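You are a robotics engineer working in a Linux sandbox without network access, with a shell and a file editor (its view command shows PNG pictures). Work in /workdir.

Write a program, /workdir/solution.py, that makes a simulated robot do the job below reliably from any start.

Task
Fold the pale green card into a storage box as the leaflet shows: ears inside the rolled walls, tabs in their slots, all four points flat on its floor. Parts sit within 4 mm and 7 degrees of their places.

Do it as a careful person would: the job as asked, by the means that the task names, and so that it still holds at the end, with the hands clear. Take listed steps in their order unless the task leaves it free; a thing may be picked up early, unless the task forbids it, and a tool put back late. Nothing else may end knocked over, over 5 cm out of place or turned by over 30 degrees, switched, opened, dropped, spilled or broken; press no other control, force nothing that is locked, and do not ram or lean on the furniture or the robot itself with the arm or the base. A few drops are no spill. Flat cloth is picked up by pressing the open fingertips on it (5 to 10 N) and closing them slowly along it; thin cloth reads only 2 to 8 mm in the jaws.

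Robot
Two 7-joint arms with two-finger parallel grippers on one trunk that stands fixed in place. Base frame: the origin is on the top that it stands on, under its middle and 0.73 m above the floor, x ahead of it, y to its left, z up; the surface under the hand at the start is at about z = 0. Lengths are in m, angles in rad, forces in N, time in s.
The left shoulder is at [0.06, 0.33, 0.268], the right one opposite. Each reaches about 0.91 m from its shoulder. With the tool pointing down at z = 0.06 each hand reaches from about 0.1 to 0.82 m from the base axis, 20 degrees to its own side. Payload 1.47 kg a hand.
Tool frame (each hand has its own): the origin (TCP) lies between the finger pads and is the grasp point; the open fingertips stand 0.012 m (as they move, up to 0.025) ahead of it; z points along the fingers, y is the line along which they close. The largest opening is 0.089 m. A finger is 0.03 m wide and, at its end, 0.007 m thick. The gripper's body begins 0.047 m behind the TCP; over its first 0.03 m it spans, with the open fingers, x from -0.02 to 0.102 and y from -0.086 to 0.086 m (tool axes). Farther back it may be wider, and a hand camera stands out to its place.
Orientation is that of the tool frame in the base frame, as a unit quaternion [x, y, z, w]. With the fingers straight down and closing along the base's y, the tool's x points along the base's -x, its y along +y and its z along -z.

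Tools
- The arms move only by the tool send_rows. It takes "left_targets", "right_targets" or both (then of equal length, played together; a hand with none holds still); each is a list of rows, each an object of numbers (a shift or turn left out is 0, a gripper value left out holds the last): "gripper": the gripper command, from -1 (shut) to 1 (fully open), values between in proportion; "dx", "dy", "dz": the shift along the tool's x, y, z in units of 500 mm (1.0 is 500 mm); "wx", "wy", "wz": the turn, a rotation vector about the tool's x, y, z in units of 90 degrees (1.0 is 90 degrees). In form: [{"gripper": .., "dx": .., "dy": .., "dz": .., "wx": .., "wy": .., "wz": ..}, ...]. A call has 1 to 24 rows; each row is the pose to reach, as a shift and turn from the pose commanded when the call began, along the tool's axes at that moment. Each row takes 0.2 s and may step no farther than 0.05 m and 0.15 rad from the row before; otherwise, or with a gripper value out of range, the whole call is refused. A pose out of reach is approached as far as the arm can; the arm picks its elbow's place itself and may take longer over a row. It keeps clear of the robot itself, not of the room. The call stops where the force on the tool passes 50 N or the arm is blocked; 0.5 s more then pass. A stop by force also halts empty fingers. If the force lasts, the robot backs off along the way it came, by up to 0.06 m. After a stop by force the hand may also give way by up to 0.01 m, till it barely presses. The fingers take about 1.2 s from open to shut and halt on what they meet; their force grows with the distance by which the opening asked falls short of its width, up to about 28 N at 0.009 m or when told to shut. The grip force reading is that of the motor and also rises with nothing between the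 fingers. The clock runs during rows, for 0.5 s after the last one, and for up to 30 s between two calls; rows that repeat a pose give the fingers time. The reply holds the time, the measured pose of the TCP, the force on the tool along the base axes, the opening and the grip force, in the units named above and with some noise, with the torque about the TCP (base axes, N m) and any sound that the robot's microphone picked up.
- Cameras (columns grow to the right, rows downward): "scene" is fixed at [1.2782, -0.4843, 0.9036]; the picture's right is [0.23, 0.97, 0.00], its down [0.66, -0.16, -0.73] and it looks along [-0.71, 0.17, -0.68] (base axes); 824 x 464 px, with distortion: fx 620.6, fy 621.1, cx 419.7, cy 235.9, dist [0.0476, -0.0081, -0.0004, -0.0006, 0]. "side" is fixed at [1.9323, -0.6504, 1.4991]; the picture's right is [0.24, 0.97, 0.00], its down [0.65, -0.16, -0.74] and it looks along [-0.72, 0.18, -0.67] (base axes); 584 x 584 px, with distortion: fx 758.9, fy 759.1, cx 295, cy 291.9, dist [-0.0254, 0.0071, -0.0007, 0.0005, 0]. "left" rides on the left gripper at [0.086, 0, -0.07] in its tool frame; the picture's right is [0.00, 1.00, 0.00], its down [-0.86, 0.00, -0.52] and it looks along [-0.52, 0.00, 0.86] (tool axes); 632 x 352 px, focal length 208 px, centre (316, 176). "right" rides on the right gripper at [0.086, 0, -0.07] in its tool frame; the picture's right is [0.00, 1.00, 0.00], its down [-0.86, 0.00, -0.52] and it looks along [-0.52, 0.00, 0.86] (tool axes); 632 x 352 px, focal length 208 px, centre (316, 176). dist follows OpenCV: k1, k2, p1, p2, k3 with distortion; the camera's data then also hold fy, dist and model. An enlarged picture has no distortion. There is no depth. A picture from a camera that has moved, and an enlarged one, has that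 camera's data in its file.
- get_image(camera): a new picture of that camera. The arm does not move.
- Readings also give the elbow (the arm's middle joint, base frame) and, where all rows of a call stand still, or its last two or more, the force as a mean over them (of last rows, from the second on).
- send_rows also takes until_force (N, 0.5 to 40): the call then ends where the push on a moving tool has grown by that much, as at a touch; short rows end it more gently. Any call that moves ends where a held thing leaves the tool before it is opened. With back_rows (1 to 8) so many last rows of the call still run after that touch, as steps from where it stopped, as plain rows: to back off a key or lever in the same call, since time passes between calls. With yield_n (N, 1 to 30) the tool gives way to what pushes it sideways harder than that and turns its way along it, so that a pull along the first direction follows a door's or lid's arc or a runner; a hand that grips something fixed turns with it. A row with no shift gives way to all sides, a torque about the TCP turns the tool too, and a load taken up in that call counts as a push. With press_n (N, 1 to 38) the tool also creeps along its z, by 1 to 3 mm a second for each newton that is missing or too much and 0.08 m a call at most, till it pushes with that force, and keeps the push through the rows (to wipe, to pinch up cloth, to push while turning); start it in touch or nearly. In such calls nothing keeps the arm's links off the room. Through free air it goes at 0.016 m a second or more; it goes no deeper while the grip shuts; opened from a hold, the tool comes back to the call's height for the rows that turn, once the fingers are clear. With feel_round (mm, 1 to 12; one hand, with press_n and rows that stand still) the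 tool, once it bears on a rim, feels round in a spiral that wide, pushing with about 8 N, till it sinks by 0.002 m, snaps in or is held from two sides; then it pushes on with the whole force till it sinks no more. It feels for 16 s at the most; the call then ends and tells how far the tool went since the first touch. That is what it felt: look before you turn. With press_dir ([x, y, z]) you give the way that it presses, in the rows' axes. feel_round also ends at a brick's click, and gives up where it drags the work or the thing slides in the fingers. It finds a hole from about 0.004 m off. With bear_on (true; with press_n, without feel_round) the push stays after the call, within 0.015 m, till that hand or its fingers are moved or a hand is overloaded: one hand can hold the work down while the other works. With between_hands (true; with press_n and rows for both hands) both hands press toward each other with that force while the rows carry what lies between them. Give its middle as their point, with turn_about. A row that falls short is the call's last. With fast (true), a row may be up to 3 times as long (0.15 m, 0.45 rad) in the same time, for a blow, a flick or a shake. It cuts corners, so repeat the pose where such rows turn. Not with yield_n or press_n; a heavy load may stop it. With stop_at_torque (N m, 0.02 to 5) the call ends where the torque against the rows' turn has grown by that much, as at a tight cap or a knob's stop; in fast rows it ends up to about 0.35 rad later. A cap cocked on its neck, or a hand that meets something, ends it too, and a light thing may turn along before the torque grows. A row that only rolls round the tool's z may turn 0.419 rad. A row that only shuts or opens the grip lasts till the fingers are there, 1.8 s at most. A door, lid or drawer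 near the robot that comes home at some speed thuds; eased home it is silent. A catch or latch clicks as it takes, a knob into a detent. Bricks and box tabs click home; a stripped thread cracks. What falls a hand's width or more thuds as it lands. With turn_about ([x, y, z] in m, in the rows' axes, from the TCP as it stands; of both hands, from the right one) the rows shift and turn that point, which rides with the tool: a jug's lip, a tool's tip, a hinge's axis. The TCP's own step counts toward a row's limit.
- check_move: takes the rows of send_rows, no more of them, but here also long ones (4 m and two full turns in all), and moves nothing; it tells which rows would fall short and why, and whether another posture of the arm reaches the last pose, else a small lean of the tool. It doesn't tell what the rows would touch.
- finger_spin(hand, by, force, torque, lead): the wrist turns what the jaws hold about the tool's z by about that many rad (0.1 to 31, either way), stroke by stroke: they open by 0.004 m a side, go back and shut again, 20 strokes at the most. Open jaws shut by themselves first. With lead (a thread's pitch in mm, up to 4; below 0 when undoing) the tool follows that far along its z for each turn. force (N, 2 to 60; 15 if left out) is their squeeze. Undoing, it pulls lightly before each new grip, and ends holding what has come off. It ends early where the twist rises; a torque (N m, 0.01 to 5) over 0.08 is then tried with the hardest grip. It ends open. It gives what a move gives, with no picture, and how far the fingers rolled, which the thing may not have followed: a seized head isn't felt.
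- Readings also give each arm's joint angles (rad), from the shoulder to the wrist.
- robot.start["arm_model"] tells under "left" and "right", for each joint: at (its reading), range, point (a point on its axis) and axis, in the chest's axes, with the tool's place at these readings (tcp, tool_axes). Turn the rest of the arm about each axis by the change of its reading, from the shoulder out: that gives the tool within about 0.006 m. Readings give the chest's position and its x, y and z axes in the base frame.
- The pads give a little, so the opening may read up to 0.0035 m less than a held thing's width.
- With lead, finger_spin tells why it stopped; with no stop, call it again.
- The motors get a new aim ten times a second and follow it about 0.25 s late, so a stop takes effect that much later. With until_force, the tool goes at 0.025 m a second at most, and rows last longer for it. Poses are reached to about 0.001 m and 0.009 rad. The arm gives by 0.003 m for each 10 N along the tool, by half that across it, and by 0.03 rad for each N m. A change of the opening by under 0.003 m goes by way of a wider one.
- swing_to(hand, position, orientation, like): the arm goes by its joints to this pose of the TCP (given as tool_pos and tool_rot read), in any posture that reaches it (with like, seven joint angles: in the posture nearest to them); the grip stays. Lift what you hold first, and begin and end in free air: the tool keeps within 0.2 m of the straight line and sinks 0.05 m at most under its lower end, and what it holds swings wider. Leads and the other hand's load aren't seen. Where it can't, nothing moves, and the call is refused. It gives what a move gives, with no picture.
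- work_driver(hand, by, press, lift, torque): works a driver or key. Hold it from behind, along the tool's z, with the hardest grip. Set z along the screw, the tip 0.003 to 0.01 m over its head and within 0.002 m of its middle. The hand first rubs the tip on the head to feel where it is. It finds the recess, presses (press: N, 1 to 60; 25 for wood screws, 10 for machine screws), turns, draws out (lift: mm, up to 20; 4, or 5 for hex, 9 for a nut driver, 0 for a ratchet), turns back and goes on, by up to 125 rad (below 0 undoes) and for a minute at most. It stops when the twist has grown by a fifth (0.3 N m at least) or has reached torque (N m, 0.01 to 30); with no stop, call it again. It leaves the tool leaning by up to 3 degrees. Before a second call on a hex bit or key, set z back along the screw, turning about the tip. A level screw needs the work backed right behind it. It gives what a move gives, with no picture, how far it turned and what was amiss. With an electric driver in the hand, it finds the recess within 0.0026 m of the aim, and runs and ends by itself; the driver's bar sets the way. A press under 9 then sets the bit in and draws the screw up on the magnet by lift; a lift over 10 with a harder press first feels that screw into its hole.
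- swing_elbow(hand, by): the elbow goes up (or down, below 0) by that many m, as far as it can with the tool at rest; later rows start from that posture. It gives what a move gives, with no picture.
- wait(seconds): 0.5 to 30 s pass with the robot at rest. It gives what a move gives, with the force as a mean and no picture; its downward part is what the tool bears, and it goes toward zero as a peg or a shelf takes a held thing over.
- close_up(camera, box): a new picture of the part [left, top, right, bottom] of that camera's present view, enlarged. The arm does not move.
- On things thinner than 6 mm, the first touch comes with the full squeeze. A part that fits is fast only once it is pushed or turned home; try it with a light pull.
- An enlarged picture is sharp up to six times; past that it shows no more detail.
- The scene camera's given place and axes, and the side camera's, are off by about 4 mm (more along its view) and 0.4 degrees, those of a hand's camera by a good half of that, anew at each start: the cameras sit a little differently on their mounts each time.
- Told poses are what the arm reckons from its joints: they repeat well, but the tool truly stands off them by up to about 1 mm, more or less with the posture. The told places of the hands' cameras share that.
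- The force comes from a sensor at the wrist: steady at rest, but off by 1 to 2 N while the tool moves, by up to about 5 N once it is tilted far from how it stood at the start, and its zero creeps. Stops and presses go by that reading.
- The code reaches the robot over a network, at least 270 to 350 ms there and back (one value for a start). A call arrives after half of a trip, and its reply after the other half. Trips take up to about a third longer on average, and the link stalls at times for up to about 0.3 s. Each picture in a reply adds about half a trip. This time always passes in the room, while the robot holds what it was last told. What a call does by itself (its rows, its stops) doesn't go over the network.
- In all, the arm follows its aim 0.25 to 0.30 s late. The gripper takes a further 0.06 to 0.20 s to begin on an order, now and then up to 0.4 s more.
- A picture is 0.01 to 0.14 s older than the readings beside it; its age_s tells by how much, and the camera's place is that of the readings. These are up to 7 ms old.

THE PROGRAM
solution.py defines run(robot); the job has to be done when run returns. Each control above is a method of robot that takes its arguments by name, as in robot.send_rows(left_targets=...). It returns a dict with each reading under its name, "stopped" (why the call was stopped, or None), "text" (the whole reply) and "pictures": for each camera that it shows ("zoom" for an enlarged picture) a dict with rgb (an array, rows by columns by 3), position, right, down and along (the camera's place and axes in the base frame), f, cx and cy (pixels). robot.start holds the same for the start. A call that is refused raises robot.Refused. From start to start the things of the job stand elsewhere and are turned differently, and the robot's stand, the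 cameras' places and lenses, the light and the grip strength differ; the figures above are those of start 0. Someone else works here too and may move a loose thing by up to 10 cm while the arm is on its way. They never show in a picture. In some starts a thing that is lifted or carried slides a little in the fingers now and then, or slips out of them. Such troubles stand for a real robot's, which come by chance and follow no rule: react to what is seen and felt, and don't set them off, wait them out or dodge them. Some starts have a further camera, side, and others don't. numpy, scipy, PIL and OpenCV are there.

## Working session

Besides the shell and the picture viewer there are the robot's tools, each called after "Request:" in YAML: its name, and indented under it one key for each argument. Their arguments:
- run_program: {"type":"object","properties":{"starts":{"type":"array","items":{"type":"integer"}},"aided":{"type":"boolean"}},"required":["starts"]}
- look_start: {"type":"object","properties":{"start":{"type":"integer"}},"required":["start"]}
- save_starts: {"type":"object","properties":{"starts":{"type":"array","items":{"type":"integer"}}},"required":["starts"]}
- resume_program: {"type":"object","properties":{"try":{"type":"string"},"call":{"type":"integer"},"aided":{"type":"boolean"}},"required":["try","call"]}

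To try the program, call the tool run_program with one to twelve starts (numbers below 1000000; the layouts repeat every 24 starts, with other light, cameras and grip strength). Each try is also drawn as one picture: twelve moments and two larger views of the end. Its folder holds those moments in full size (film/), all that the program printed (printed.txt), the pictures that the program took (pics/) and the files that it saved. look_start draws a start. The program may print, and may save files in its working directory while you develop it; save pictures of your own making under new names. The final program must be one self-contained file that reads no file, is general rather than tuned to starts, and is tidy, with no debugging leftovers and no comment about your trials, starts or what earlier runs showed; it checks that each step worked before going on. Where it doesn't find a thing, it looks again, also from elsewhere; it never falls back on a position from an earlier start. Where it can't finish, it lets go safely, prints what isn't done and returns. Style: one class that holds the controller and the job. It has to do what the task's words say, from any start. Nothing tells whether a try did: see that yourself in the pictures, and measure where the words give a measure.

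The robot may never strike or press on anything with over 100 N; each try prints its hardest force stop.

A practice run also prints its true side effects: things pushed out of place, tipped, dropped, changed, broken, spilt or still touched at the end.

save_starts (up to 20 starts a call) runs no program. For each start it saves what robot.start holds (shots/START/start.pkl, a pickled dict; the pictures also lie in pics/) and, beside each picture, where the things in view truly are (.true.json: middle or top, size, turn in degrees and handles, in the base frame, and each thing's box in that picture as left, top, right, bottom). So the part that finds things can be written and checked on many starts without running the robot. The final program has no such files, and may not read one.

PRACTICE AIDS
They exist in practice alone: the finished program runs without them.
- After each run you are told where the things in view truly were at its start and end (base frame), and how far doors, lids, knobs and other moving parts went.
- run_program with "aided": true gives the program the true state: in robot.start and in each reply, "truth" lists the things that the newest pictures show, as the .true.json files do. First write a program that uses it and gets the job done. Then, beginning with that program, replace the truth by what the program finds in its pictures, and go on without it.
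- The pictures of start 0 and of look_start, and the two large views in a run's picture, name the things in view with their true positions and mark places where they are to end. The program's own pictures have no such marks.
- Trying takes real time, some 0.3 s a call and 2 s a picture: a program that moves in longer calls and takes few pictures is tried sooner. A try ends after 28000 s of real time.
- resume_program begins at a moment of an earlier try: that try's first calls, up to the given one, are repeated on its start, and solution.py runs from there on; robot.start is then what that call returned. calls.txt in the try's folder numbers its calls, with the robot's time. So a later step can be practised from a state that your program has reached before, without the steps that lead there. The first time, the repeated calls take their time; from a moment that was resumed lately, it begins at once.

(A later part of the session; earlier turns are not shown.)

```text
truly, at the start (base frame, m): pale green storage box middle [0.385, 0.438, 0.01], turned -91.0 degrees; pale green storage box back wall middle [0.465, 0.437, 0.01], turned to -0.0 degrees (shut 90.0, open 0.0); pale green storage box left wall middle [0.386, 0.518, 0.01], turned to -0.0 degrees (shut 90.0, open 0.0); pale green storage box left near ear middle [0.458, 0.516, 0.01], turned to -0.0 degrees (shut 90.0, open 0.0); pale green storage box back rim middle [0.492, 0.436, 0.01], turned to -0.0 degrees (shut 90.0, open 0.0); pale green storage box left rim middle [0.386, 0.545, 0.01], turned to -0.0 degrees (shut 90.0, open 0.0); pale green storage box right wall middle [0.384, 0.358, 0.01], turned to -0.0 degrees (shut 90.0, open 0.0); storage box board middle [0.442, 0.379, 0.005], turned -136.0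 degrees; pale green storage box front wall middle [0.305, 0.439, 0.01], turned to -0.0 degrees (shut 90.0, open 0.0); pale green storage box right far ear middle [0.456, 0.357, 0.01], turned to -0.0 degrees (shut 90.0, open 0.0); pale green storage box back inner wall middle [0.519, 0.436, 0.01], turned to -0.0 degrees (shut 90.0, open 0.0); pale green storage box left far ear middle [0.314, 0.518, 0.01], turned to -0.0 degrees (shut 90.0, open 0.0); pale green storage box left inner wall middle [0.386, 0.571, 0.01], turned to -0.0 degrees (shut 90.0, open 0.0); storage box leaflet middle [0.558, 0.26, 0.142], turned -136.0 degrees; pale green storage box right rim middle [0.383, 0.33, 0.01], turned to -0.0 degrees (shut 90.0, open 0.0); pale green storage box front rim middle [0.277, 0.439, 0.01], turned to -0.0 degrees (shut 90.0, open 0.0)
truly, at the end (base frame, m): pale green storage box middle [0.382, 0.431, 0.01], turned -92.0 degrees; pale green storage box left point middle [0.387, 0.595, 0.036], turned to 49.2 degrees (shut -90.0, open 0.0); pale green storage box left inner wall middle [0.386, 0.564, 0.016], turned to 4.9 degrees (shut 90.0, open 0.0); pale green storage box left rim middle [0.385, 0.538, 0.01], turned to 7.8 degrees (shut 90.0, open 0.0); pale green storage box left near ear middle [0.44, 0.508, 0.029], turned to 81.1 degrees (shut 90.0, open 0.0); pale green storage box left far ear middle [0.33, 0.512, 0.029], turned to 84.0 degrees (shut 90.0, open 0.0); pale green storage box left wall middle [0.385, 0.511, 0.01], turned to -0.0 degrees (shut 90.0, open 0.0); pale green storage box back wall middle [0.462, 0.428, 0.01], turned to 0.0 degrees (shut 90.0, open 0.0); pale green storage box front wall middle [0.302, 0.434, 0.01], turned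 to 0.0 degrees (shut 90.0, open 0.0); pale green storage box back rim middle [0.489, 0.427, 0.01], turned to -0.0 degrees (shut 90.0, open 0.0); pale green storage box front rim middle [0.274, 0.434, 0.01], turned to -0.0 degrees (shut 90.0, open 0.0); pale green storage box back inner wall middle [0.516, 0.426, 0.01], turned to -0.0 degrees (shut 90.0, open 0.0); pale green storage box front inner wall middle [0.248, 0.435, 0.01], turned to -0.0 degrees (shut 90.0, open 0.0); storage box board middle [0.442, 0.377, 0.005], turned -136.0 degrees; pale green storage box back point middle [0.556, 0.425, 0.01], turned to 0.0 degrees (shut -90.0, open 0.0); pale green storage box front point middle [0.208, 0.437, 0.01], turned to 0.0 degrees (shut -90.0, open 0.0)
truly, parts that move: pale green storage box back wall turns from 90 (shut) to 0 (open) degrees: -0 at the start, -0 to -0 on the way, 0 at the end; pale green storage box left wall turns from 90 (shut) to 0 (open) degrees: -0 at the start, -0.3 to 7.8 on the way, -0 at the end; pale green storage box left near ear turns from 90 (shut) to 0 (open) degrees: -0 at the start, -0 to 142.5 on the way, 81.1 at the end; pale green storage box back rim turns from 90 (shut) to 0 (open) degrees: -0 at the start, -0 to -0 on the way, -0 at the end; pale green storage box left rim turns from 90 (shut) to 0 (open) degrees: -0 at the start, -0.1 to 33.8 on the way, 7.8 at the end; pale green storage box right wall turns from 90 (shut) to 0 (open) degrees: -0 at the start, -0 to 1.2 on the way, 0.4 at the end; pale green storage box front wall turns from 90 (shut) to 0 (open) degrees: -0 at the start, -0 to 0.1 on the way, 0 at the end; pale green storage box right far ear turns from 90 (shut) to 0 (open) degrees: -0 at the start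, -0 to -0 on the way, 0 at the end
{'layout': 10}
[90] !! crease_flap: SLIP c
[90] !! fold_flap: SLIP c
Trouble: SLIP c
[125] !! crease_flap: the fingers leave the tab no room to swing
[125] !! fold_flap: the fingers leave the tab no room to swing
Trouble: the fingers leave the tab no room to swing
[179] !! crease_flap: the fingers leave the tab no room to swing
[179] !! fold_flap: the fingers leave the tab no room to swing
Trouble: the fingers leave the tab no room to swing
[232] !! crease_flap: the fingers leave the tab no room to swing
[232] !! fold_flap: the fingers leave the tab no room to swing
Trouble: the fingers leave the tab no room to swing
[286] !! crease_flap: the fingers leave the tab no room to swing
[286] !! fold_flap: the fingers leave the tab no room to swing
Trouble: the fingers leave the tab no room to swing
[341] !! crease_flap: the fingers leave the tab no room to swing
[341] !! fold_flap: the fingers leave the tab no room to swing
Trouble: the fingers leave the tab no room to swing
[396] !! crease_flap: the fingers leave the tab no room to swing
[396] !! fold_flap: the fingers leave the tab no room to swing
Trouble: the fingers leave the tab no room to swing
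[449] !! crease_flap: the fingers leave the tab no room to swing
[449] !! fold_flap: the fingers leave the tab no room to swing
Trouble: the fingers leave the tab no room to swing
Not done: eared wall, eared wall, plain wall, plain wall
END 456 l:0,8,5,49,81,84 [1. 0. 0. 0.]

start 47: the program ran to its end; ended at 981 s after 467 calls; force stops 0; side effects: none; picture: runs/061_start47/film.png
truly, at the start (base frame, m): pale green storage box middle [0.38, 0.469, 0.01], turned -91.0 degrees; pale green storage box left wall middle [0.381, 0.549, 0.01], turned to -0.0 degrees (shut 90.0, open 0.0); pale green storage box left rim middle [0.381, 0.577, 0.01], turned to -0.0 degrees (shut 90.0, open 0.0); pale green storage box left near ear middle [0.453, 0.548, 0.01], turned to -0.0 degrees (shut 90.0, open 0.0); pale green storage box back wall middle [0.46, 0.468, 0.01], turned to -0.0 degrees (shut 90.0, open 0.0); pale green storage box left far ear middle [0.309, 0.55, 0.01], turned to -0.0 degrees (shut 90.0, open 0.0); pale green storage box left inner wall middle [0.381, 0.603, 0.01], turned to -0.0 degrees (shut 90.0, open 0.0); pale green storage box front wall middle [0.3, 0.47, 0.01], turned to -0.0 degrees (shut 90.0, open 0.0); pale green storage box back rim middle [0.487, 0.468, 0.01], turned to -0.0 degrees (shut 90.0, open 0.0); pale green storage box right wall middle [0.379, 0.389, 0.01], turned to -0.0 degrees (shut 90.0, open 0.0); storage box board middle [0.437, 0.41, 0.005], turned -136.0 degrees; pale green storage box front rim middle [0.272, 0.471, 0.01], turned to -0.0 degrees (shut 90.0, open 0.0); pale green storage box back inner wall middle [0.514, 0.468, 0.01], turned to -0.0 degrees (shut 90.0, open 0.0); pale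 green storage box right far ear middle [0.451, 0.389, 0.01], turned to -0.0 degrees (shut 90.0, open 0.0); pale green storage box left point middle [0.382, 0.643, 0.01], turned to -0.0 degrees (shut -90.0, open 0.0); pale green storage box right near ear middle [0.307, 0.391, 0.01], turned to -0.0 degrees (shut 90.0, open 0.0)
truly, at the end (base frame, m): pale green storage box middle [0.347, 0.45, 0.01], turned -1.0 degrees; pale green storage box back rim middle [0.348, 0.503, 0.06], turned to 88.0 degrees (shut 90.0, open 0.0); pale green storage box left rim middle [0.293, 0.451, 0.06], turned to 85.9 degrees (shut 90.0, open 0.0); pale green storage box front rim middle [0.346, 0.397, 0.06], turned to 83.4 degrees (shut 90.0, open 0.0); pale green storage box right rim middle [0.401, 0.449, 0.06], turned to 93.7 degrees (shut 90.0, open 0.0); pale green storage box left inner wall middle [0.296, 0.451, 0.037], turned to 93.3 degrees (shut 90.0, open 0.0); pale green storage box back inner wall middle [0.348, 0.5, 0.036], turned to 91.1 degrees (shut 90.0, open 0.0); pale green storage box front inner wall middle [0.346, 0.4, 0.037], turned to 95.8 degrees (shut 90.0, open 0.0); pale green storage box right inner wall middle [0.398, 0.449, 0.036], turned to 85.5 degrees (shut 90.0, open 0.0); pale green storage box back wall middle [0.348, 0.505, 0.035], turned to 89.4 degrees (shut 90.0, open 0.0); pale green storage box left wall middle [0.291, 0.451, 0.035], turned to 88.1 degrees (shut 90.0, open 0.0); pale green storage box right wall middle [0.403, 0.449, 0.035], turned to 88.1 degrees (shut 90.0, open 0.0); pale green storage box front wall middle [0.346, 0.395, 0.035], turned to 89.4 degrees (shut 90.0, open 0.0); pale green storage box left near ear middle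 [0.312, 0.504, 0.035], turned to 89.4 degrees (shut 90.0, open 0.0); pale green storage box right far ear middle [0.385, 0.502, 0.035], turned to 89.4 degrees (shut 90.0, open 0.0); pale green storage box left far ear middle [0.309, 0.398, 0.035], turned to 89.4 degrees (shut 90.0, open 0.0)
truly, parts that move: pale green storage box left wall turns from 90 (shut) to 0 (open) degrees: -0 at the start, -0.3 to 92.3 on the way, 88.1 at the end; pale green storage box left rim turns from 90 (shut) to 0 (open) degrees: -0 at the start, -0.1 to 92.6 on the way, 85.9 at the end; pale green storage box left near ear turns from 90 (shut) to 0 (open) degrees: -0 at the start, -0 to 146.4 on the way, 89.4 at the end; pale green storage box back wall turns from 90 (shut) to 0 (open) degrees: -0 at the start, -0.3 to 90.5 on the way, 89.4 at the end; pale green storage box left far ear turns from 90 (shut) to 0 (open) degrees: -0 at the start, -0 to 139.1 on the way, 89.4 at the end; pale green storage box left inner wall turns from 90 (shut) to 0 (open) degrees: -0 at the start, -0 to 120.9 on the way, 93.3 at the end; pale green storage box front wall turns from 90 (shut) to 0 (open) degrees: -0 at the start, -0.3 to 90.5 on the way, 89.4 at the end; pale green storage box back rim turns from 90 (shut) to 0 (open) degrees: -0 at the start, -0.1 to 90.6 on the way, 88 at the end
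{'layout': 23}
The box is folded: all four walls stand and their tabs have clicked home.
END 467 l:88,86,93,?,89,89 r:88,94,86,?,?,89 b:89,88,91,? f:89,83,96,? [88. 88. 88. 88.]

start 54: the program ran to its end; ended at 82 s after 35 calls; force stops 1, the hardest at 50 N; side effects: storage is still touched; picture: runs/061_start54/film.png
truly, at the start (base frame, m): pale green storage box middle [0.514, -0.325, 0.01], turned -177.0 degrees; storage box leaflet middle [0.348, -0.511, 0.142], turned 138.0 degrees; pale green storage box front point middle [0.504, -0.152, 0.01], turned to -0.0 degrees (shut -90.0, open 0.0); pale green storage box front inner wall middle [0.506, -0.192, 0.01], turned to -0.0 degrees (shut 90.0, open 0.0); pale green storage box front rim middle [0.508, -0.218, 0.01], turned to -0.0 degrees (shut 90.0, open 0.0); pale green storage box right near ear middle [0.43, -0.258, 0.01], turned to -0.0 degrees (shut 90.0, open 0.0); pale green storage box right far ear middle [0.439, -0.402, 0.01], turned to -0.0 degrees (shut 90.0, open 0.0); pale green storage box front wall middle [0.509, -0.245, 0.01], turned to -0.0 degrees (shut 90.0, open 0.0); pale green storage box back point middle [0.524, -0.499, 0.01], turned to -0.0 degrees (shut -90.0, open 0.0); pale green storage box back inner wall middle [0.521, -0.459, 0.01], turned to -0.0 degrees (shut 90.0, open 0.0); storage box board middle [0.459, -0.387, 0.005], turned 138.0 degrees; pale green storage box back rim middle [0.52, -0.433, 0.01], turned to -0.0 degrees (shut 90.0, open 0.0); pale green storage box right point middle [0.34, -0.335, 0.01], turned to -0.0 degrees (shut -90.0, open 0.0); pale green storage box right inner wall middle [0.38, -0.333, 0.01],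 turned to -0.0 degrees (shut 90.0, open 0.0); pale green storage box back wall middle [0.518, -0.405, 0.01], turned to -0.0 degrees (shut 90.0, open 0.0); pale green storage box right rim middle [0.406, -0.332, 0.01], turned to -0.0 degrees (shut 90.0, open 0.0)
truly, at the end (base frame, m): pale green storage box middle [0.581, -0.311, 0.01], turned -178.0 degrees; pale green storage box front wall middle [0.577, -0.231, 0.01], turned to 0.1 degrees (shut 90.0, open 0.0); pale green storage box front rim middle [0.576, -0.204, 0.01], turned to 0.0 degrees (shut 90.0, open 0.0); pale green storage box left far ear middle [0.657, -0.236, 0.01], turned to 0.2 degrees (shut 90.0, open 0.0); pale green storage box right near ear middle [0.498, -0.243, 0.01], turned to 0.1 degrees (shut 90.0, open 0.0); pale green storage box right wall middle [0.501, -0.315, 0.01], turned to 0.0 degrees (shut 90.0, open 0.0); pale green storage box left wall middle [0.661, -0.308, 0.01], turned to 0.0 degrees (shut 90.0, open 0.0); pale green storage box front inner wall middle [0.575, -0.178, 0.01], turned to 0.0 degrees (shut 90.0, open 0.0); pale green storage box right rim middle [0.473, -0.316, 0.01], turned to 0.0 degrees (shut 90.0, open 0.0); pale green storage box left rim middle [0.688, -0.307, 0.01], turned to 0.0 degrees (shut 90.0, open 0.0); pale green storage box back wall middle [0.584, -0.391, 0.01], turned to 0.0 degrees (shut 90.0, open 0.0); pale green storage box front point middle [0.574, -0.138, 0.01], turned to -0.0 degrees (shut -90.0, open 0.0); pale green storage box right far ear middle [0.504, -0.386, 0.01], turned to 0.0 degrees (shut 90.0, open 0.0); pale green storage box left near ear middle [0.663, -0.38, 0.01], turned to 0.1 degrees (shut 90.0, open 0.0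); pale green storage box right inner wall middle [0.447, -0.317, 0.01], turned to -0.0 degrees (shut 90.0, open 0.0); pale green storage box left inner wall middle [0.714, -0.306, 0.01], turned to 0.0 degrees (shut 90.0, open 0.0)
truly, parts that move: pale green storage box front point turns from -90 (shut) to 0 (open) degrees: -0 at the start, -0 to -0 on the way, -0 at the end; pale green storage box front inner wall turns from 90 (shut) to 0 (open) degrees: -0 at the start, -0 to -0 on the way, 0 at the end; pale green storage box front rim turns from 90 (shut) to 0 (open) degrees: -0 at the start, -0 to -0 on the way, 0 at the end; pale green storage box right near ear turns from 90 (shut) to 0 (open) degrees: -0 at the start, -0 to 0.1 on the way, 0.1 at the end; pale green storage box right far ear turns from 90 (shut) to 0 (open) degrees: -0 at the start, -0 to -0 on the way, 0 at the end; pale green storage box front wall turns from 90 (shut) to 0 (open) degrees: -0 at the start, -0 to 0.1 on the way, 0.1 at the end; pale green storage box back point turns from -90 (shut) to 0 (open) degrees: -0 at the start, -0 to -0 on the way, -0 at the end; pale green storage box back inner wall turns from 90 (shut) to 0 (open) degrees: -0 at the start, -0 to -0 on the way, 0 at the end
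{'layout': 6}
[33] !! drag: the right arm fell short of its aim (stopped in row 3 (right hand): the force on the tool passed its limit at 50 N (the readings are from after the stop); the commanded pose is now the measured one)
GAVE UP
END 35  [0. 0. 0. 0.]

start 51: the program ran to its end; ended at 1083 s after 503 calls; force stops 0; side effects: none; picture: runs/061_start51/film.png
truly, at the start (base frame, m): pale green storage box middle [0.519, -0.34, 0.01], turned 178.0 degrees; storage box leaflet middle [0.339, -0.511, 0.142], turned 133.0 degrees; pale green storage box right far ear middle [0.438, -0.41, 0.01], turned to -0.0 degrees (shut 90.0, open 0.0); pale green storage box right point middle [0.346, -0.335, 0.01], turned to -0.0 degrees (shut -90.0, open 0.0); pale green storage box right inner wall middle [0.386, -0.336, 0.01], turned to -0.0 degrees (shut 90.0, open 0.0); pale green storage box front point middle [0.524, -0.166, 0.01], turned to -0.0 degrees (shut -90.0, open 0.0); storage box board middle [0.459, -0.397, 0.005], turned 133.0 degrees; pale green storage box right rim middle [0.412, -0.337, 0.01], turned to -0.0 degrees (shut 90.0, open 0.0); pale green storage box right wall middle [0.439, -0.338, 0.01], turned to -0.0 degrees (shut 90.0, open 0.0); pale green storage box back point middle [0.514, -0.514, 0.01], turned to -0.0 degrees (shut -90.0, open 0.0); pale green storage box back inner wall middle [0.516, -0.474, 0.01], turned to -0.0 degrees (shut 90.0, open 0.0); pale green storage box back rim middle [0.516, -0.448, 0.01], turned to -0.0 degrees (shut 90.0, open 0.0); pale green storage box front inner wall middle [0.523, -0.206, 0.01], turned to -0.0 degrees (shut 90.0, open 0.0); pale green storage box back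 wall middle [0.517, -0.42, 0.01], turned to -0.0 degrees (shut 90.0, open 0.0); pale green storage box front rim middle [0.522, -0.233, 0.01], turned to -0.0 degrees (shut 90.0, open 0.0); pale green storage box right near ear middle [0.442, -0.266, 0.01], turned to -0.0 degrees (shut 90.0, open 0.0)
truly, at the end (base frame, m): pale green storage box middle [0.451, -0.247, 0.01], turned -94.0 degrees; pale green storage box back rim middle [0.504, -0.251, 0.06], turned to 91.7 degrees (shut 90.0, open 0.0); pale green storage box left rim middle [0.455, -0.194, 0.06], turned to 92.3 degrees (shut 90.0, open 0.0); pale green storage box right rim middle [0.448, -0.301, 0.06], turned to 93.0 degrees (shut 90.0, open 0.0); pale green storage box front rim middle [0.399, -0.244, 0.06], turned to 89.9 degrees (shut 90.0, open 0.0); pale green storage box back inner wall middle [0.502, -0.25, 0.036], turned to 87.4 degrees (shut 90.0, open 0.0); pale green storage box left inner wall middle [0.455, -0.197, 0.036], turned to 86.9 degrees (shut 90.0, open 0.0); pale green storage box right inner wall middle [0.448, -0.298, 0.036], turned to 86.1 degrees (shut 90.0, open 0.0); pale green storage box front inner wall middle [0.401, -0.244, 0.036], turned to 89.2 degrees (shut 90.0, open 0.0); pale green storage box back wall middle [0.507, -0.251, 0.035], turned to 89.4 degrees (shut 90.0, open 0.0); pale green storage box left wall middle [0.455, -0.192, 0.035], turned to 88.5 degrees (shut 90.0, open 0.0); pale green storage box right wall middle [0.448, -0.303, 0.035], turned to 88.5 degrees (shut 90.0, open 0.0); pale green storage box front wall middle [0.396, -0.244, 0.035], turned to 89.4 degrees (shut 90.0, open 0.0); pale green storage box left near ear middle [0.506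, -0.214, 0.035], turned to 89.4 degrees (shut 90.0, open 0.0); pale green storage box right far ear middle [0.502, -0.287, 0.035], turned to 89.4 degrees (shut 90.0, open 0.0); pale green storage box left far ear middle [0.401, -0.208, 0.035], turned to 89.4 degrees (shut 90.0, open 0.0)
truly, parts that move: pale green storage box right far ear turns from 90 (shut) to 0 (open) degrees: -0 at the start, -0 to 138.5 on the way, 89.4 at the end; pale green storage box right point turns from -90 (shut) to 0 (open) degrees: -0 at the start, -123.5 to 89.7 on the way, -87.3 at the end; pale green storage box right inner wall turns from 90 (shut) to 0 (open) degrees: -0 at the start, -0 to 95.3 on the way, 86.1 at the end; pale green storage box front point turns from -90 (shut) to 0 (open) degrees: -0 at the start, -122.7 to 89.4 on the way, -87.9 at the end; pale green storage box right rim turns from 90 (shut) to 0 (open) degrees: -0 at the start, -0.1 to 98 on the way, 93 at the end; pale green storage box right wall turns from 90 (shut) to 0 (open) degrees: -0 at the start, -0.3 to 92.2 on the way, 88.5 at the end; pale green storage box back point turns from -90 (shut) to 0 (open) degrees: -0 at the start, -123.3 to 89.7 on the way, -88.1 at the end; pale green storage box back inner wall turns from 90 (shut) to 0 (open) degrees: -0 at the start, -0 to 107.4 on the way, 87.4 at the end
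{'layout': 3}
Trouble: the left arm fell short of its aim (out of reach)
The box is folded: all four walls stand and their tabs have clicked home.
END 503 l:88,92,87,?,89,89 r:88,93,86,?,?,89 b:89,92,87,? f:89,90,89,? [88. 88. 88. 88.]

start 53: the program ran to its end; ended at 961 s after 463 calls; force stops 0; side effects: none; picture: runs/061_start53/film.png
truly, at the start (base frame, m): pale green storage box middle [0.525, -0.328, 0.01], turned 179.0 degrees; storage box leaflet middle [0.347, -0.502, 0.142], turned 134.0 degrees; pale green storage box right far ear middle [0.444, -0.399, 0.01], turned to -0.0 degrees (shut 90.0, open 0.0); pale green storage box back inner wall middle [0.523, -0.462, 0.01], turned to -0.0 degrees (shut 90.0, open 0.0); pale green storage box back point middle [0.523, -0.502, 0.01], turned to -0.0 degrees (shut -90.0, open 0.0); pale green storage box back rim middle [0.523, -0.436, 0.01], turned to -0.0 degrees (shut 90.0, open 0.0); pale green storage box back wall middle [0.524, -0.408, 0.01], turned to -0.0 degrees (shut 90.0, open 0.0); storage box board middle [0.466, -0.386, 0.005], turned 134.0 degrees; pale green storage box right wall middle [0.445, -0.327, 0.01], turned to -0.0 degrees (shut 90.0, open 0.0); pale green storage box right rim middle [0.417, -0.327, 0.01], turned to -0.0 degrees (shut 90.0, open 0.0); pale green storage box right inner wall middle [0.391, -0.326, 0.01], turned to -0.0 degrees (shut 90.0, open 0.0); pale green storage box left near ear middle [0.603, -0.401, 0.01], turned to -0.0 degrees (shut 90.0, open 0.0); pale green storage box right point middle [0.351, -0.326, 0.01], turned to -0.0 degrees (shut -90.0, open 0.0); pale green storage box front point middle [0.527, -0.154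, 0.01], turned to -0.0 degrees (shut -90.0, open 0.0); pale green storage box front inner wall middle [0.526, -0.194, 0.01], turned to -0.0 degrees (shut 90.0, open 0.0); pale green storage box left wall middle [0.605, -0.329, 0.01], turned to -0.0 degrees (shut 90.0, open 0.0)
truly, at the end (base frame, m): pale green storage box middle [0.456, -0.233, 0.01], turned -92.0 degrees; pale green storage box back rim middle [0.509, -0.235, 0.06], turned to 92.7 degrees (shut 90.0, open 0.0); pale green storage box left rim middle [0.458, -0.18, 0.06], turned to 92.3 degrees (shut 90.0, open 0.0); pale green storage box front rim middle [0.403, -0.232, 0.06], turned to 91.8 degrees (shut 90.0, open 0.0); pale green storage box right rim middle [0.454, -0.287, 0.06], turned to 91.8 degrees (shut 90.0, open 0.0); pale green storage box left inner wall middle [0.458, -0.183, 0.036], turned to 86.9 degrees (shut 90.0, open 0.0); pale green storage box back inner wall middle [0.506, -0.235, 0.036], turned to 86.5 degrees (shut 90.0, open 0.0); pale green storage box right inner wall middle [0.455, -0.284, 0.036], turned to 87.4 degrees (shut 90.0, open 0.0); pale green storage box front inner wall middle [0.406, -0.232, 0.036], turned to 87.3 degrees (shut 90.0, open 0.0); pale green storage box back wall middle [0.511, -0.235, 0.035], turned to 89.4 degrees (shut 90.0, open 0.0); pale green storage box left wall middle [0.458, -0.178, 0.035], turned to 88.8 degrees (shut 90.0, open 0.0); pale green storage box front wall middle [0.401, -0.232, 0.035], turned to 89.4 degrees (shut 90.0, open 0.0); pale green storage box right wall middle [0.454, -0.289, 0.035], turned to 88.8 degrees (shut 90.0, open 0.0); pale green storage box left near ear middle [0.51, -0.199, 0.035], turned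 to 89.4 degrees (shut 90.0, open 0.0); pale green storage box right far ear middle [0.508, -0.271, 0.035], turned to 89.4 degrees (shut 90.0, open 0.0); pale green storage box left far ear middle [0.404, -0.196, 0.035], turned to 89.4 degrees (shut 90.0, open 0.0)
truly, parts that move: pale green storage box right far ear turns from 90 (shut) to 0 (open) degrees: -0 at the start, -0 to 151.2 on the way, 89.4 at the end; pale green storage box back inner wall turns from 90 (shut) to 0 (open) degrees: -0 at the start, -0.1 to 125.8 on the way, 86.5 at the end; pale green storage box back point turns from -90 (shut) to 0 (open) degrees: -0 at the start, -124.8 to 89.8 on the way, -88.2 at the end; pale green storage box back rim turns from 90 (shut) to 0 (open) degrees: -0 at the start, -0.1 to 94.5 on the way, 92.7 at the end; pale green storage box back wall turns from 90 (shut) to 0 (open) degrees: -0 at the start, -0.3 to 90.4 on the way, 89.4 at the end; pale green storage box right wall turns from 90 (shut) to 0 (open) degrees: -0 at the start, -0.3 to 92.2 on the way, 88.8 at the end; pale green storage box right rim turns from 90 (shut) to 0 (open) degrees: -0 at the start, -0.1 to 97.1 on the way, 91.8 at the end; pale green storage box right inner wall turns from 90 (shut) to 0 (open) degrees: -0 at the start, -0 to 103.6 on the way, 87.4 at the end
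{'layout': 5}
The box is folded: all four walls stand and their tabs have clicked home.
END 463 l:89,92,87,?,89,89 r:89,92,87,?,?,89 b:89,93,86,? f:89,92,87,? [88. 88. 88. 88.]

start 37: the program ran to its end; ended at 1046 s after 508 calls; force stops 1, the hardest at 50 N; side effects: none; picture: runs/061_start37/film.png
truly, at the start (base frame, m): pale green storage box middle [0.401, 0.444, 0.01], turned -93.0 degrees; pale green storage box front wall middle [0.321, 0.448, 0.01], turned to -0.0 degrees (shut 90.0, open 0.0); pale green storage box front rim middle [0.293, 0.449, 0.01], turned to -0.0 degrees (shut 90.0, open 0.0); pale green storage box right near ear middle [0.325, 0.368, 0.01], turned to -0.0 degrees (shut 90.0, open 0.0); pale green storage box front inner wall middle [0.267, 0.45, 0.01], turned to -0.0 degrees (shut 90.0, open 0.0); pale green storage box right wall middle [0.397, 0.364, 0.01], turned to -0.0 degrees (shut 90.0, open 0.0); pale green storage box left far ear middle [0.333, 0.527, 0.01], turned to -0.0 degrees (shut 90.0, open 0.0); pale green storage box left wall middle [0.405, 0.524, 0.01], turned to -0.0 degrees (shut 90.0, open 0.0); pale green storage box right rim middle [0.395, 0.336, 0.01], turned to -0.0 degrees (shut 90.0, open 0.0); pale green storage box left rim middle [0.406, 0.551, 0.01], turned to -0.0 degrees (shut 90.0, open 0.0); pale green storage box front point middle [0.227, 0.452, 0.01], turned to -0.0 degrees (shut -90.0, open 0.0); pale green storage box back wall middle [0.481, 0.44, 0.01], turned to -0.0 degrees (shut 90.0, open 0.0); storage box board middle [0.456, 0.383, 0.005], turned -138.0 degrees; pale green storage box right inner wall middle [0.394, 0.31, 0.01], turned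 to -0.0 degrees (shut 90.0, open 0.0); pale green storage box right far ear middle [0.469, 0.361, 0.01], turned to -0.0 degrees (shut 90.0, open 0.0); pale green storage box left near ear middle [0.476, 0.519, 0.01], turned to -0.0 degrees (shut 90.0, open 0.0)
truly, at the end (base frame, m): pale green storage box middle [0.37, 0.431, 0.01], turned -3.0 degrees; pale green storage box right rim middle [0.423, 0.428, 0.06], turned to 93.0 degrees (shut 90.0, open 0.0); pale green storage box back rim middle [0.373, 0.484, 0.06], turned to 93.2 degrees (shut 90.0, open 0.0); pale green storage box front rim middle [0.367, 0.378, 0.06], turned to 93.1 degrees (shut 90.0, open 0.0); pale green storage box left rim middle [0.316, 0.434, 0.06], turned to 90.7 degrees (shut 90.0, open 0.0); pale green storage box right inner wall middle [0.42, 0.428, 0.036], turned to 86.2 degrees (shut 90.0, open 0.0); pale green storage box back inner wall middle [0.373, 0.481, 0.036], turned to 86.0 degrees (shut 90.0, open 0.0); pale green storage box left inner wall middle [0.319, 0.434, 0.036], turned to 88.5 degrees (shut 90.0, open 0.0); pale green storage box front inner wall middle [0.367, 0.381, 0.036], turned to 86.1 degrees (shut 90.0, open 0.0); pale green storage box right wall middle [0.425, 0.428, 0.035], turned to 89.0 degrees (shut 90.0, open 0.0); pale green storage box back wall middle [0.373, 0.486, 0.035], turned to 89.4 degrees (shut 90.0, open 0.0); pale green storage box front wall middle [0.367, 0.376, 0.035], turned to 89.4 degrees (shut 90.0, open 0.0); pale green storage box left wall middle [0.314, 0.434, 0.035], turned to 89.0 degrees (shut 90.0, open 0.0); pale green storage box right far ear middle [0.409, 0.481, 0.035], turned to 89.4 degrees (shut 90.0,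 open 0.0); pale green storage box right near ear middle [0.403, 0.376, 0.035], turned to 89.4 degrees (shut 90.0, open 0.0); pale green storage box left near ear middle [0.337, 0.485, 0.035], turned to 89.4 degrees (shut 90.0, open 0.0)
truly, parts that move: pale green storage box front wall turns from 90 (shut) to 0 (open) degrees: -0 at the start, -0.3 to 90.5 on the way, 89.4 at the end; pale green storage box front rim turns from 90 (shut) to 0 (open) degrees: -0 at the start, -0.2 to 95.2 on the way, 93.1 at the end; pale green storage box right near ear turns from 90 (shut) to 0 (open) degrees: -0 at the start, -0 to 143.6 on the way, 89.4 at the end; pale green storage box front inner wall turns from 90 (shut) to 0 (open) degrees: -0 at the start, -0 to 114.9 on the way, 86.1 at the end; pale green storage box right wall turns from 90 (shut) to 0 (open) degrees: -0 at the start, -0.3 to 92.2 on the way, 89 at the end; pale green storage box left far ear turns from 90 (shut) to 0 (open) degrees: -0 at the start, -0 to 147.7 on the way, 89.4 at the end; pale green storage box left wall turns from 90 (shut) to 0 (open) degrees: -0 at the start, -0.4 to 92.3 on the way, 89 at the end; pale green storage box right rim turns from 90 (shut) to 0 (open) degrees: -0 at the start, -0.2 to 97.3 on the way, 93 at the end
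{'layout': 13}
[62] !! drag: the left arm fell short of its aim (stopped in row 14 (left hand): the force on the tool passed its limit at 50 N (the readings are from after the stop); the commanded pose is now the measured one)
[62] !! fold_flap: the left arm fell short of its aim (stopped in row 14 (left hand): the force on the tool passed its limit at 50 N (the readings are from after the stop); the commanded pose is now the measured one)
Trouble: the left arm fell short of its aim (stopped in row 14 (left hand): the force on the tool passed its limit at 50 N (the readings are from after the stop); the commanded pose is now the measured one)
The box is folded: all four walls stand and their tabs have clicked home.
END 508 l:89,91,88,?,89,? r:89,93,86,?,89,89 b:89,93,86,? f:89,93,86,? [88. 88. 88. 88.]

start 26: the program ran to its end; ended at 54 s after 23 calls; force stops 0; side effects: none; picture: runs/061_start26/film.png
truly, at the start (base frame, m): pale green storage box middle [0.512, -0.332, 0.01], turned 178.0 degrees; storage box leaflet middle [0.331, -0.502, 0.142], turned 133.0 degrees; pale green storage box right far ear middle [0.431, -0.401, 0.01], turned to -0.0 degrees (shut 90.0, open 0.0); pale green storage box back point middle [0.507, -0.505, 0.01], turned to -0.0 degrees (shut -90.0, open 0.0); pale green storage box back inner wall middle [0.508, -0.465, 0.01], turned to -0.0 degrees (shut 90.0, open 0.0); pale green storage box back rim middle [0.509, -0.439, 0.01], turned to -0.0 degrees (shut 90.0, open 0.0); storage box board middle [0.452, -0.388, 0.005], turned 133.0 degrees; pale green storage box back wall middle [0.51, -0.412, 0.01], turned to -0.0 degrees (shut 90.0, open 0.0); pale green storage box right rim middle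 [0.405, -0.328, 0.01], turned to -0.0 degrees (shut 90.0, open 0.0); pale green storage box right inner wall middle [0.378, -0.328, 0.01], turned to -0.0 degrees (shut 90.0, open 0.0); pale green storage box right wall middle [0.432, -0.329, 0.01], turned to -0.0 degrees (shut 90.0, open 0.0); pale green storage box right point middle [0.338, -0.327, 0.01], turned to -0.0 degrees (shut -90.0, open 0.0); pale green storage box front point middle [0.517, -0.158, 0.01], turned to -0.0 degrees (shut -90.0, open 0.0); pale green storage box left near ear middle [0.589, -0.406, 0.01], turned to -0.0 degrees (shut 90.0, open 0.0); pale green storage box front inner wall middle [0.516, -0.198, 0.01], turned to -0.0 degrees (shut 90.0, open 0.0); pale green storage box front rim middle [0.515, -0.224, 0.01], turned to -0.0 degrees (shut 90.0, open 0.0)
truly, at the end (base frame, m): pale green storage box middle [0.512, -0.332, 0.01], turned 178.0 degrees; pale green storage box back wall middle [0.51, -0.412, 0.01], turned to -0.0 degrees (shut 90.0, open 0.0); pale green storage box left wall middle [0.592, -0.334, 0.01], turned to -0.0 degrees (shut 90.0, open 0.0); pale green storage box right wall middle [0.432, -0.329, 0.01], turned to -0.0 degrees (shut 90.0, open 0.0); pale green storage box front wall middle [0.514, -0.251, 0.01], turned to -0.0 degrees (shut 90.0, open 0.0); storage box board middle [0.452, -0.388, 0.005], turned 133.0 degrees; pale green storage box left near ear middle [0.589, -0.406, 0.01], turned to -0.0 degrees (shut 90.0, open 0.0); pale green storage box back rim middle [0.509, -0.439, 0.01], turned to -0.0 degrees (shut 90.0, open 0.0); pale green storage box right far ear middle [0.431, -0.401, 0.01], turned to -0.0 degrees (shut 90.0, open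 0.0); pale green storage box left rim middle [0.62, -0.335, 0.01], turned to -0.0 degrees (shut 90.0, open 0.0); pale green storage box right rim middle [0.405, -0.328, 0.01], turned to -0.0 degrees (shut 90.0, open 0.0); pale green storage box left far ear middle [0.594, -0.262, 0.01], turned to -0.0 degrees (shut 90.0, open 0.0); pale green storage box right near ear middle [0.435, -0.257, 0.01], turned to -0.0 degrees (shut 90.0, open 0.0); pale green storage box front rim middle [0.515, -0.224, 0.01], turned to -0.0 degrees (shut 90.0, open 0.0); pale green storage box back inner wall middle [0.508, -0.465, 0.01], turned to -0.0 degrees (shut 90.0, open 0.0); pale green storage box left inner wall middle [0.646, -0.335, 0.01], turned to -0.0 degrees (shut 90.0, open 0.0)
truly, parts that move: pale green storage box right far ear turns from 90 (shut) to 0 (open) degrees: -0 at the start, -0 to -0 on the way, -0 at the end; pale green storage box back point turns from -90 (shut) to 0 (open) degrees: -0 at the start, -0 to -0 on the way, -0 at the end; pale green storage box back inner wall turns from 90 (shut) to 0 (open) degrees: -0 at the start, -0 to -0 on the way, -0 at the end; pale green storage box back rim turns from 90 (shut) to 0 (open) degrees: -0 at the start, -0 to -0 on the way, -0 at the end; pale green storage box back wall turns from 90 (shut) to 0 (open) degrees: -0 at the start, -0 to -0 on the way, -0 at the end; pale green storage box right rim turns from 90 (shut) to 0 (open) degrees: -0 at the start, -0 to -0 on the way, -0 at the end; pale green storage box right inner wall turns from 90 (shut) to 0 (open) degrees: -0 at the start, -0 to -0 on the way, -0 at the end; pale green storage box right wall turns from 90 (shut) to 0 (open) degrees: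 -0 at the start, -0 to -0 on the way, -0 at the end
{'layout': 2}
flipped [-0.058, -0.12, 0.019, 1.682, 0.002, 1.574, 1.538]
back [-0.049, -0.056, 0.042, 2.117, 0.007, 1.075, 1.613]
END 23  [0. 0. 0. 0.]

start 40: the program ran to its end; ended at 68 s after 24 calls; force stops 0; side effects: none; picture: runs/061_start40/film.png
truly, at the start (base frame, m): pale green storage box middle [0.326, 0.427, 0.01], turned 4.0 degrees; storage box leaflet middle [0.583, 0.272, 0.142], turned -133.0 degrees; pale green storage box back point middle [0.313, 0.6, 0.01], turned to -0.0 degrees (shut -90.0, open 0.0); pale green storage box left near ear middle [0.241, 0.493, 0.01], turned to -0.0 degrees (shut 90.0, open 0.0); pale green storage box back inner wall middle [0.316, 0.56, 0.01], turned to -0.0 degrees (shut 90.0, open 0.0); pale green storage box front point middle [0.339, 0.253, 0.01], turned to -0.0 degrees (shut -90.0, open 0.0); pale green storage box back rim middle [0.318, 0.534, 0.01], turned to -0.0 degrees (shut 90.0, open 0.0); pale green storage box left point middle [0.152, 0.414, 0.01], turned to -0.0 degrees (shut -90.0, open 0.0); pale green storage box front inner wall middle [0.336, 0.293, 0.01], turned to -0.0 degrees (shut 90.0, open 0.0); pale green storage box back wall middle [0.32, 0.507, 0.01], turned to -0.0 degrees (shut 90.0, open 0.0); pale green storage box left inner wall middle [0.192, 0.417, 0.01], turned to 0.0 degrees (shut 90.0, open 0.0); pale green storage box left rim middle [0.219, 0.419, 0.01], turned to -0.0 degrees (shut 90.0, open 0.0); pale green storage box left wall middle [0.246, 0.421, 0.01], turned to -0.0 degrees (shut 90.0, open 0.0); pale green storage box front rim middle [0.334, 0.32, 0.01], turned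 to -0.0 degrees (shut 90.0, open 0.0); pale green storage box right near ear middle [0.41, 0.361, 0.01], turned to -0.0 degrees (shut 90.0, open 0.0)
truly, at the end (base frame, m): pale green storage box middle [0.326, 0.427, 0.01], turned 4.0 degrees; pale green storage box front wall middle [0.332, 0.347, 0.01], turned to -0.0 degrees (shut 90.0, open 0.0); pale green storage box right wall middle [0.406, 0.433, 0.01], turned to -0.0 degrees (shut 90.0, open 0.0); pale green storage box left wall middle [0.246, 0.421, 0.01], turned to -0.0 degrees (shut 90.0, open 0.0); pale green storage box back wall middle [0.32, 0.507, 0.01], turned to -0.0 degrees (shut 90.0, open 0.0); pale green storage box right near ear middle [0.41, 0.361, 0.01], turned to -0.0 degrees (shut 90.0, open 0.0); pale green storage box front rim middle [0.334, 0.32, 0.01], turned to -0.0 degrees (shut 90.0, open 0.0); pale green storage box left far ear middle [0.252, 0.349, 0.01], turned to -0.0 degrees (shut 90.0, open 0.0); pale green storage box right rim middle [0.433, 0.435, 0.01], turned to -0.0 degrees (shut 90.0, open 0.0); pale green storage box right far ear middle [0.4, 0.504, 0.01], turned to -0.0 degrees (shut 90.0, open 0.0); pale green storage box left rim middle [0.219, 0.419, 0.01], turned to -0.0 degrees (shut 90.0, open 0.0); pale green storage box left near ear middle [0.241, 0.493, 0.01], turned to -0.0 degrees (shut 90.0, open 0.0); pale green storage box back rim middle [0.318, 0.534, 0.01], turned to -0.0 degrees (shut 90.0, open 0.0); pale green storage box front inner wall middle [0.336, 0.293, 0.01], turned to -0.0 degrees (shut 90.0, open 0.0); pale green storage box right inner wall middle [0.459, 0.437, 0.01], turned to -0.0 degrees (shut 90.0, open 0.0); pale green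 storage box left inner wall middle [0.192, 0.417, 0.01], turned to 0.0 degrees (shut 90.0, open 0.0)
truly, parts that move: pale green storage box back point turns from -90 (shut) to 0 (open) degrees: -0 at the start, -0 to -0 on the way, -0 at the end; pale green storage box left near ear turns from 90 (shut) to 0 (open) degrees: -0 at the start, -0 to -0 on the way, -0 at the end; pale green storage box back inner wall turns from 90 (shut) to 0 (open) degrees: -0 at the start, -0 to -0 on the way, -0 at the end; pale green storage box front point turns from -90 (shut) to 0 (open) degrees: -0 at the start, -0 to -0 on the way, -0 at the end; pale green storage box back rim turns from 90 (shut) to 0 (open) degrees: -0 at the start, -0 to -0 on the way, -0 at the end; pale green storage box left point turns from -90 (shut) to 0 (open) degrees: -0 at the start, -0 to -0 on the way, -0 at the end; pale green storage box front inner wall turns from 90 (shut) to 0 (open) degrees: -0 at the start, -0 to -0 on the way, -0 at the end; pale green storage box back wall turns from 90 (shut) to 0 (open) degrees: -0 at the start, -0 to -0 on the way, -0 at the end
{'layout': 16}
flipped [0.602, -0.12, -0.775, 1.637, 3.058, -1.58, 1.742]
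back [-0.267, -0.672, -0.068, 2.634, -0.049, 1.173, -0.251]
END 24  [0. 0. 0. 0.]
```

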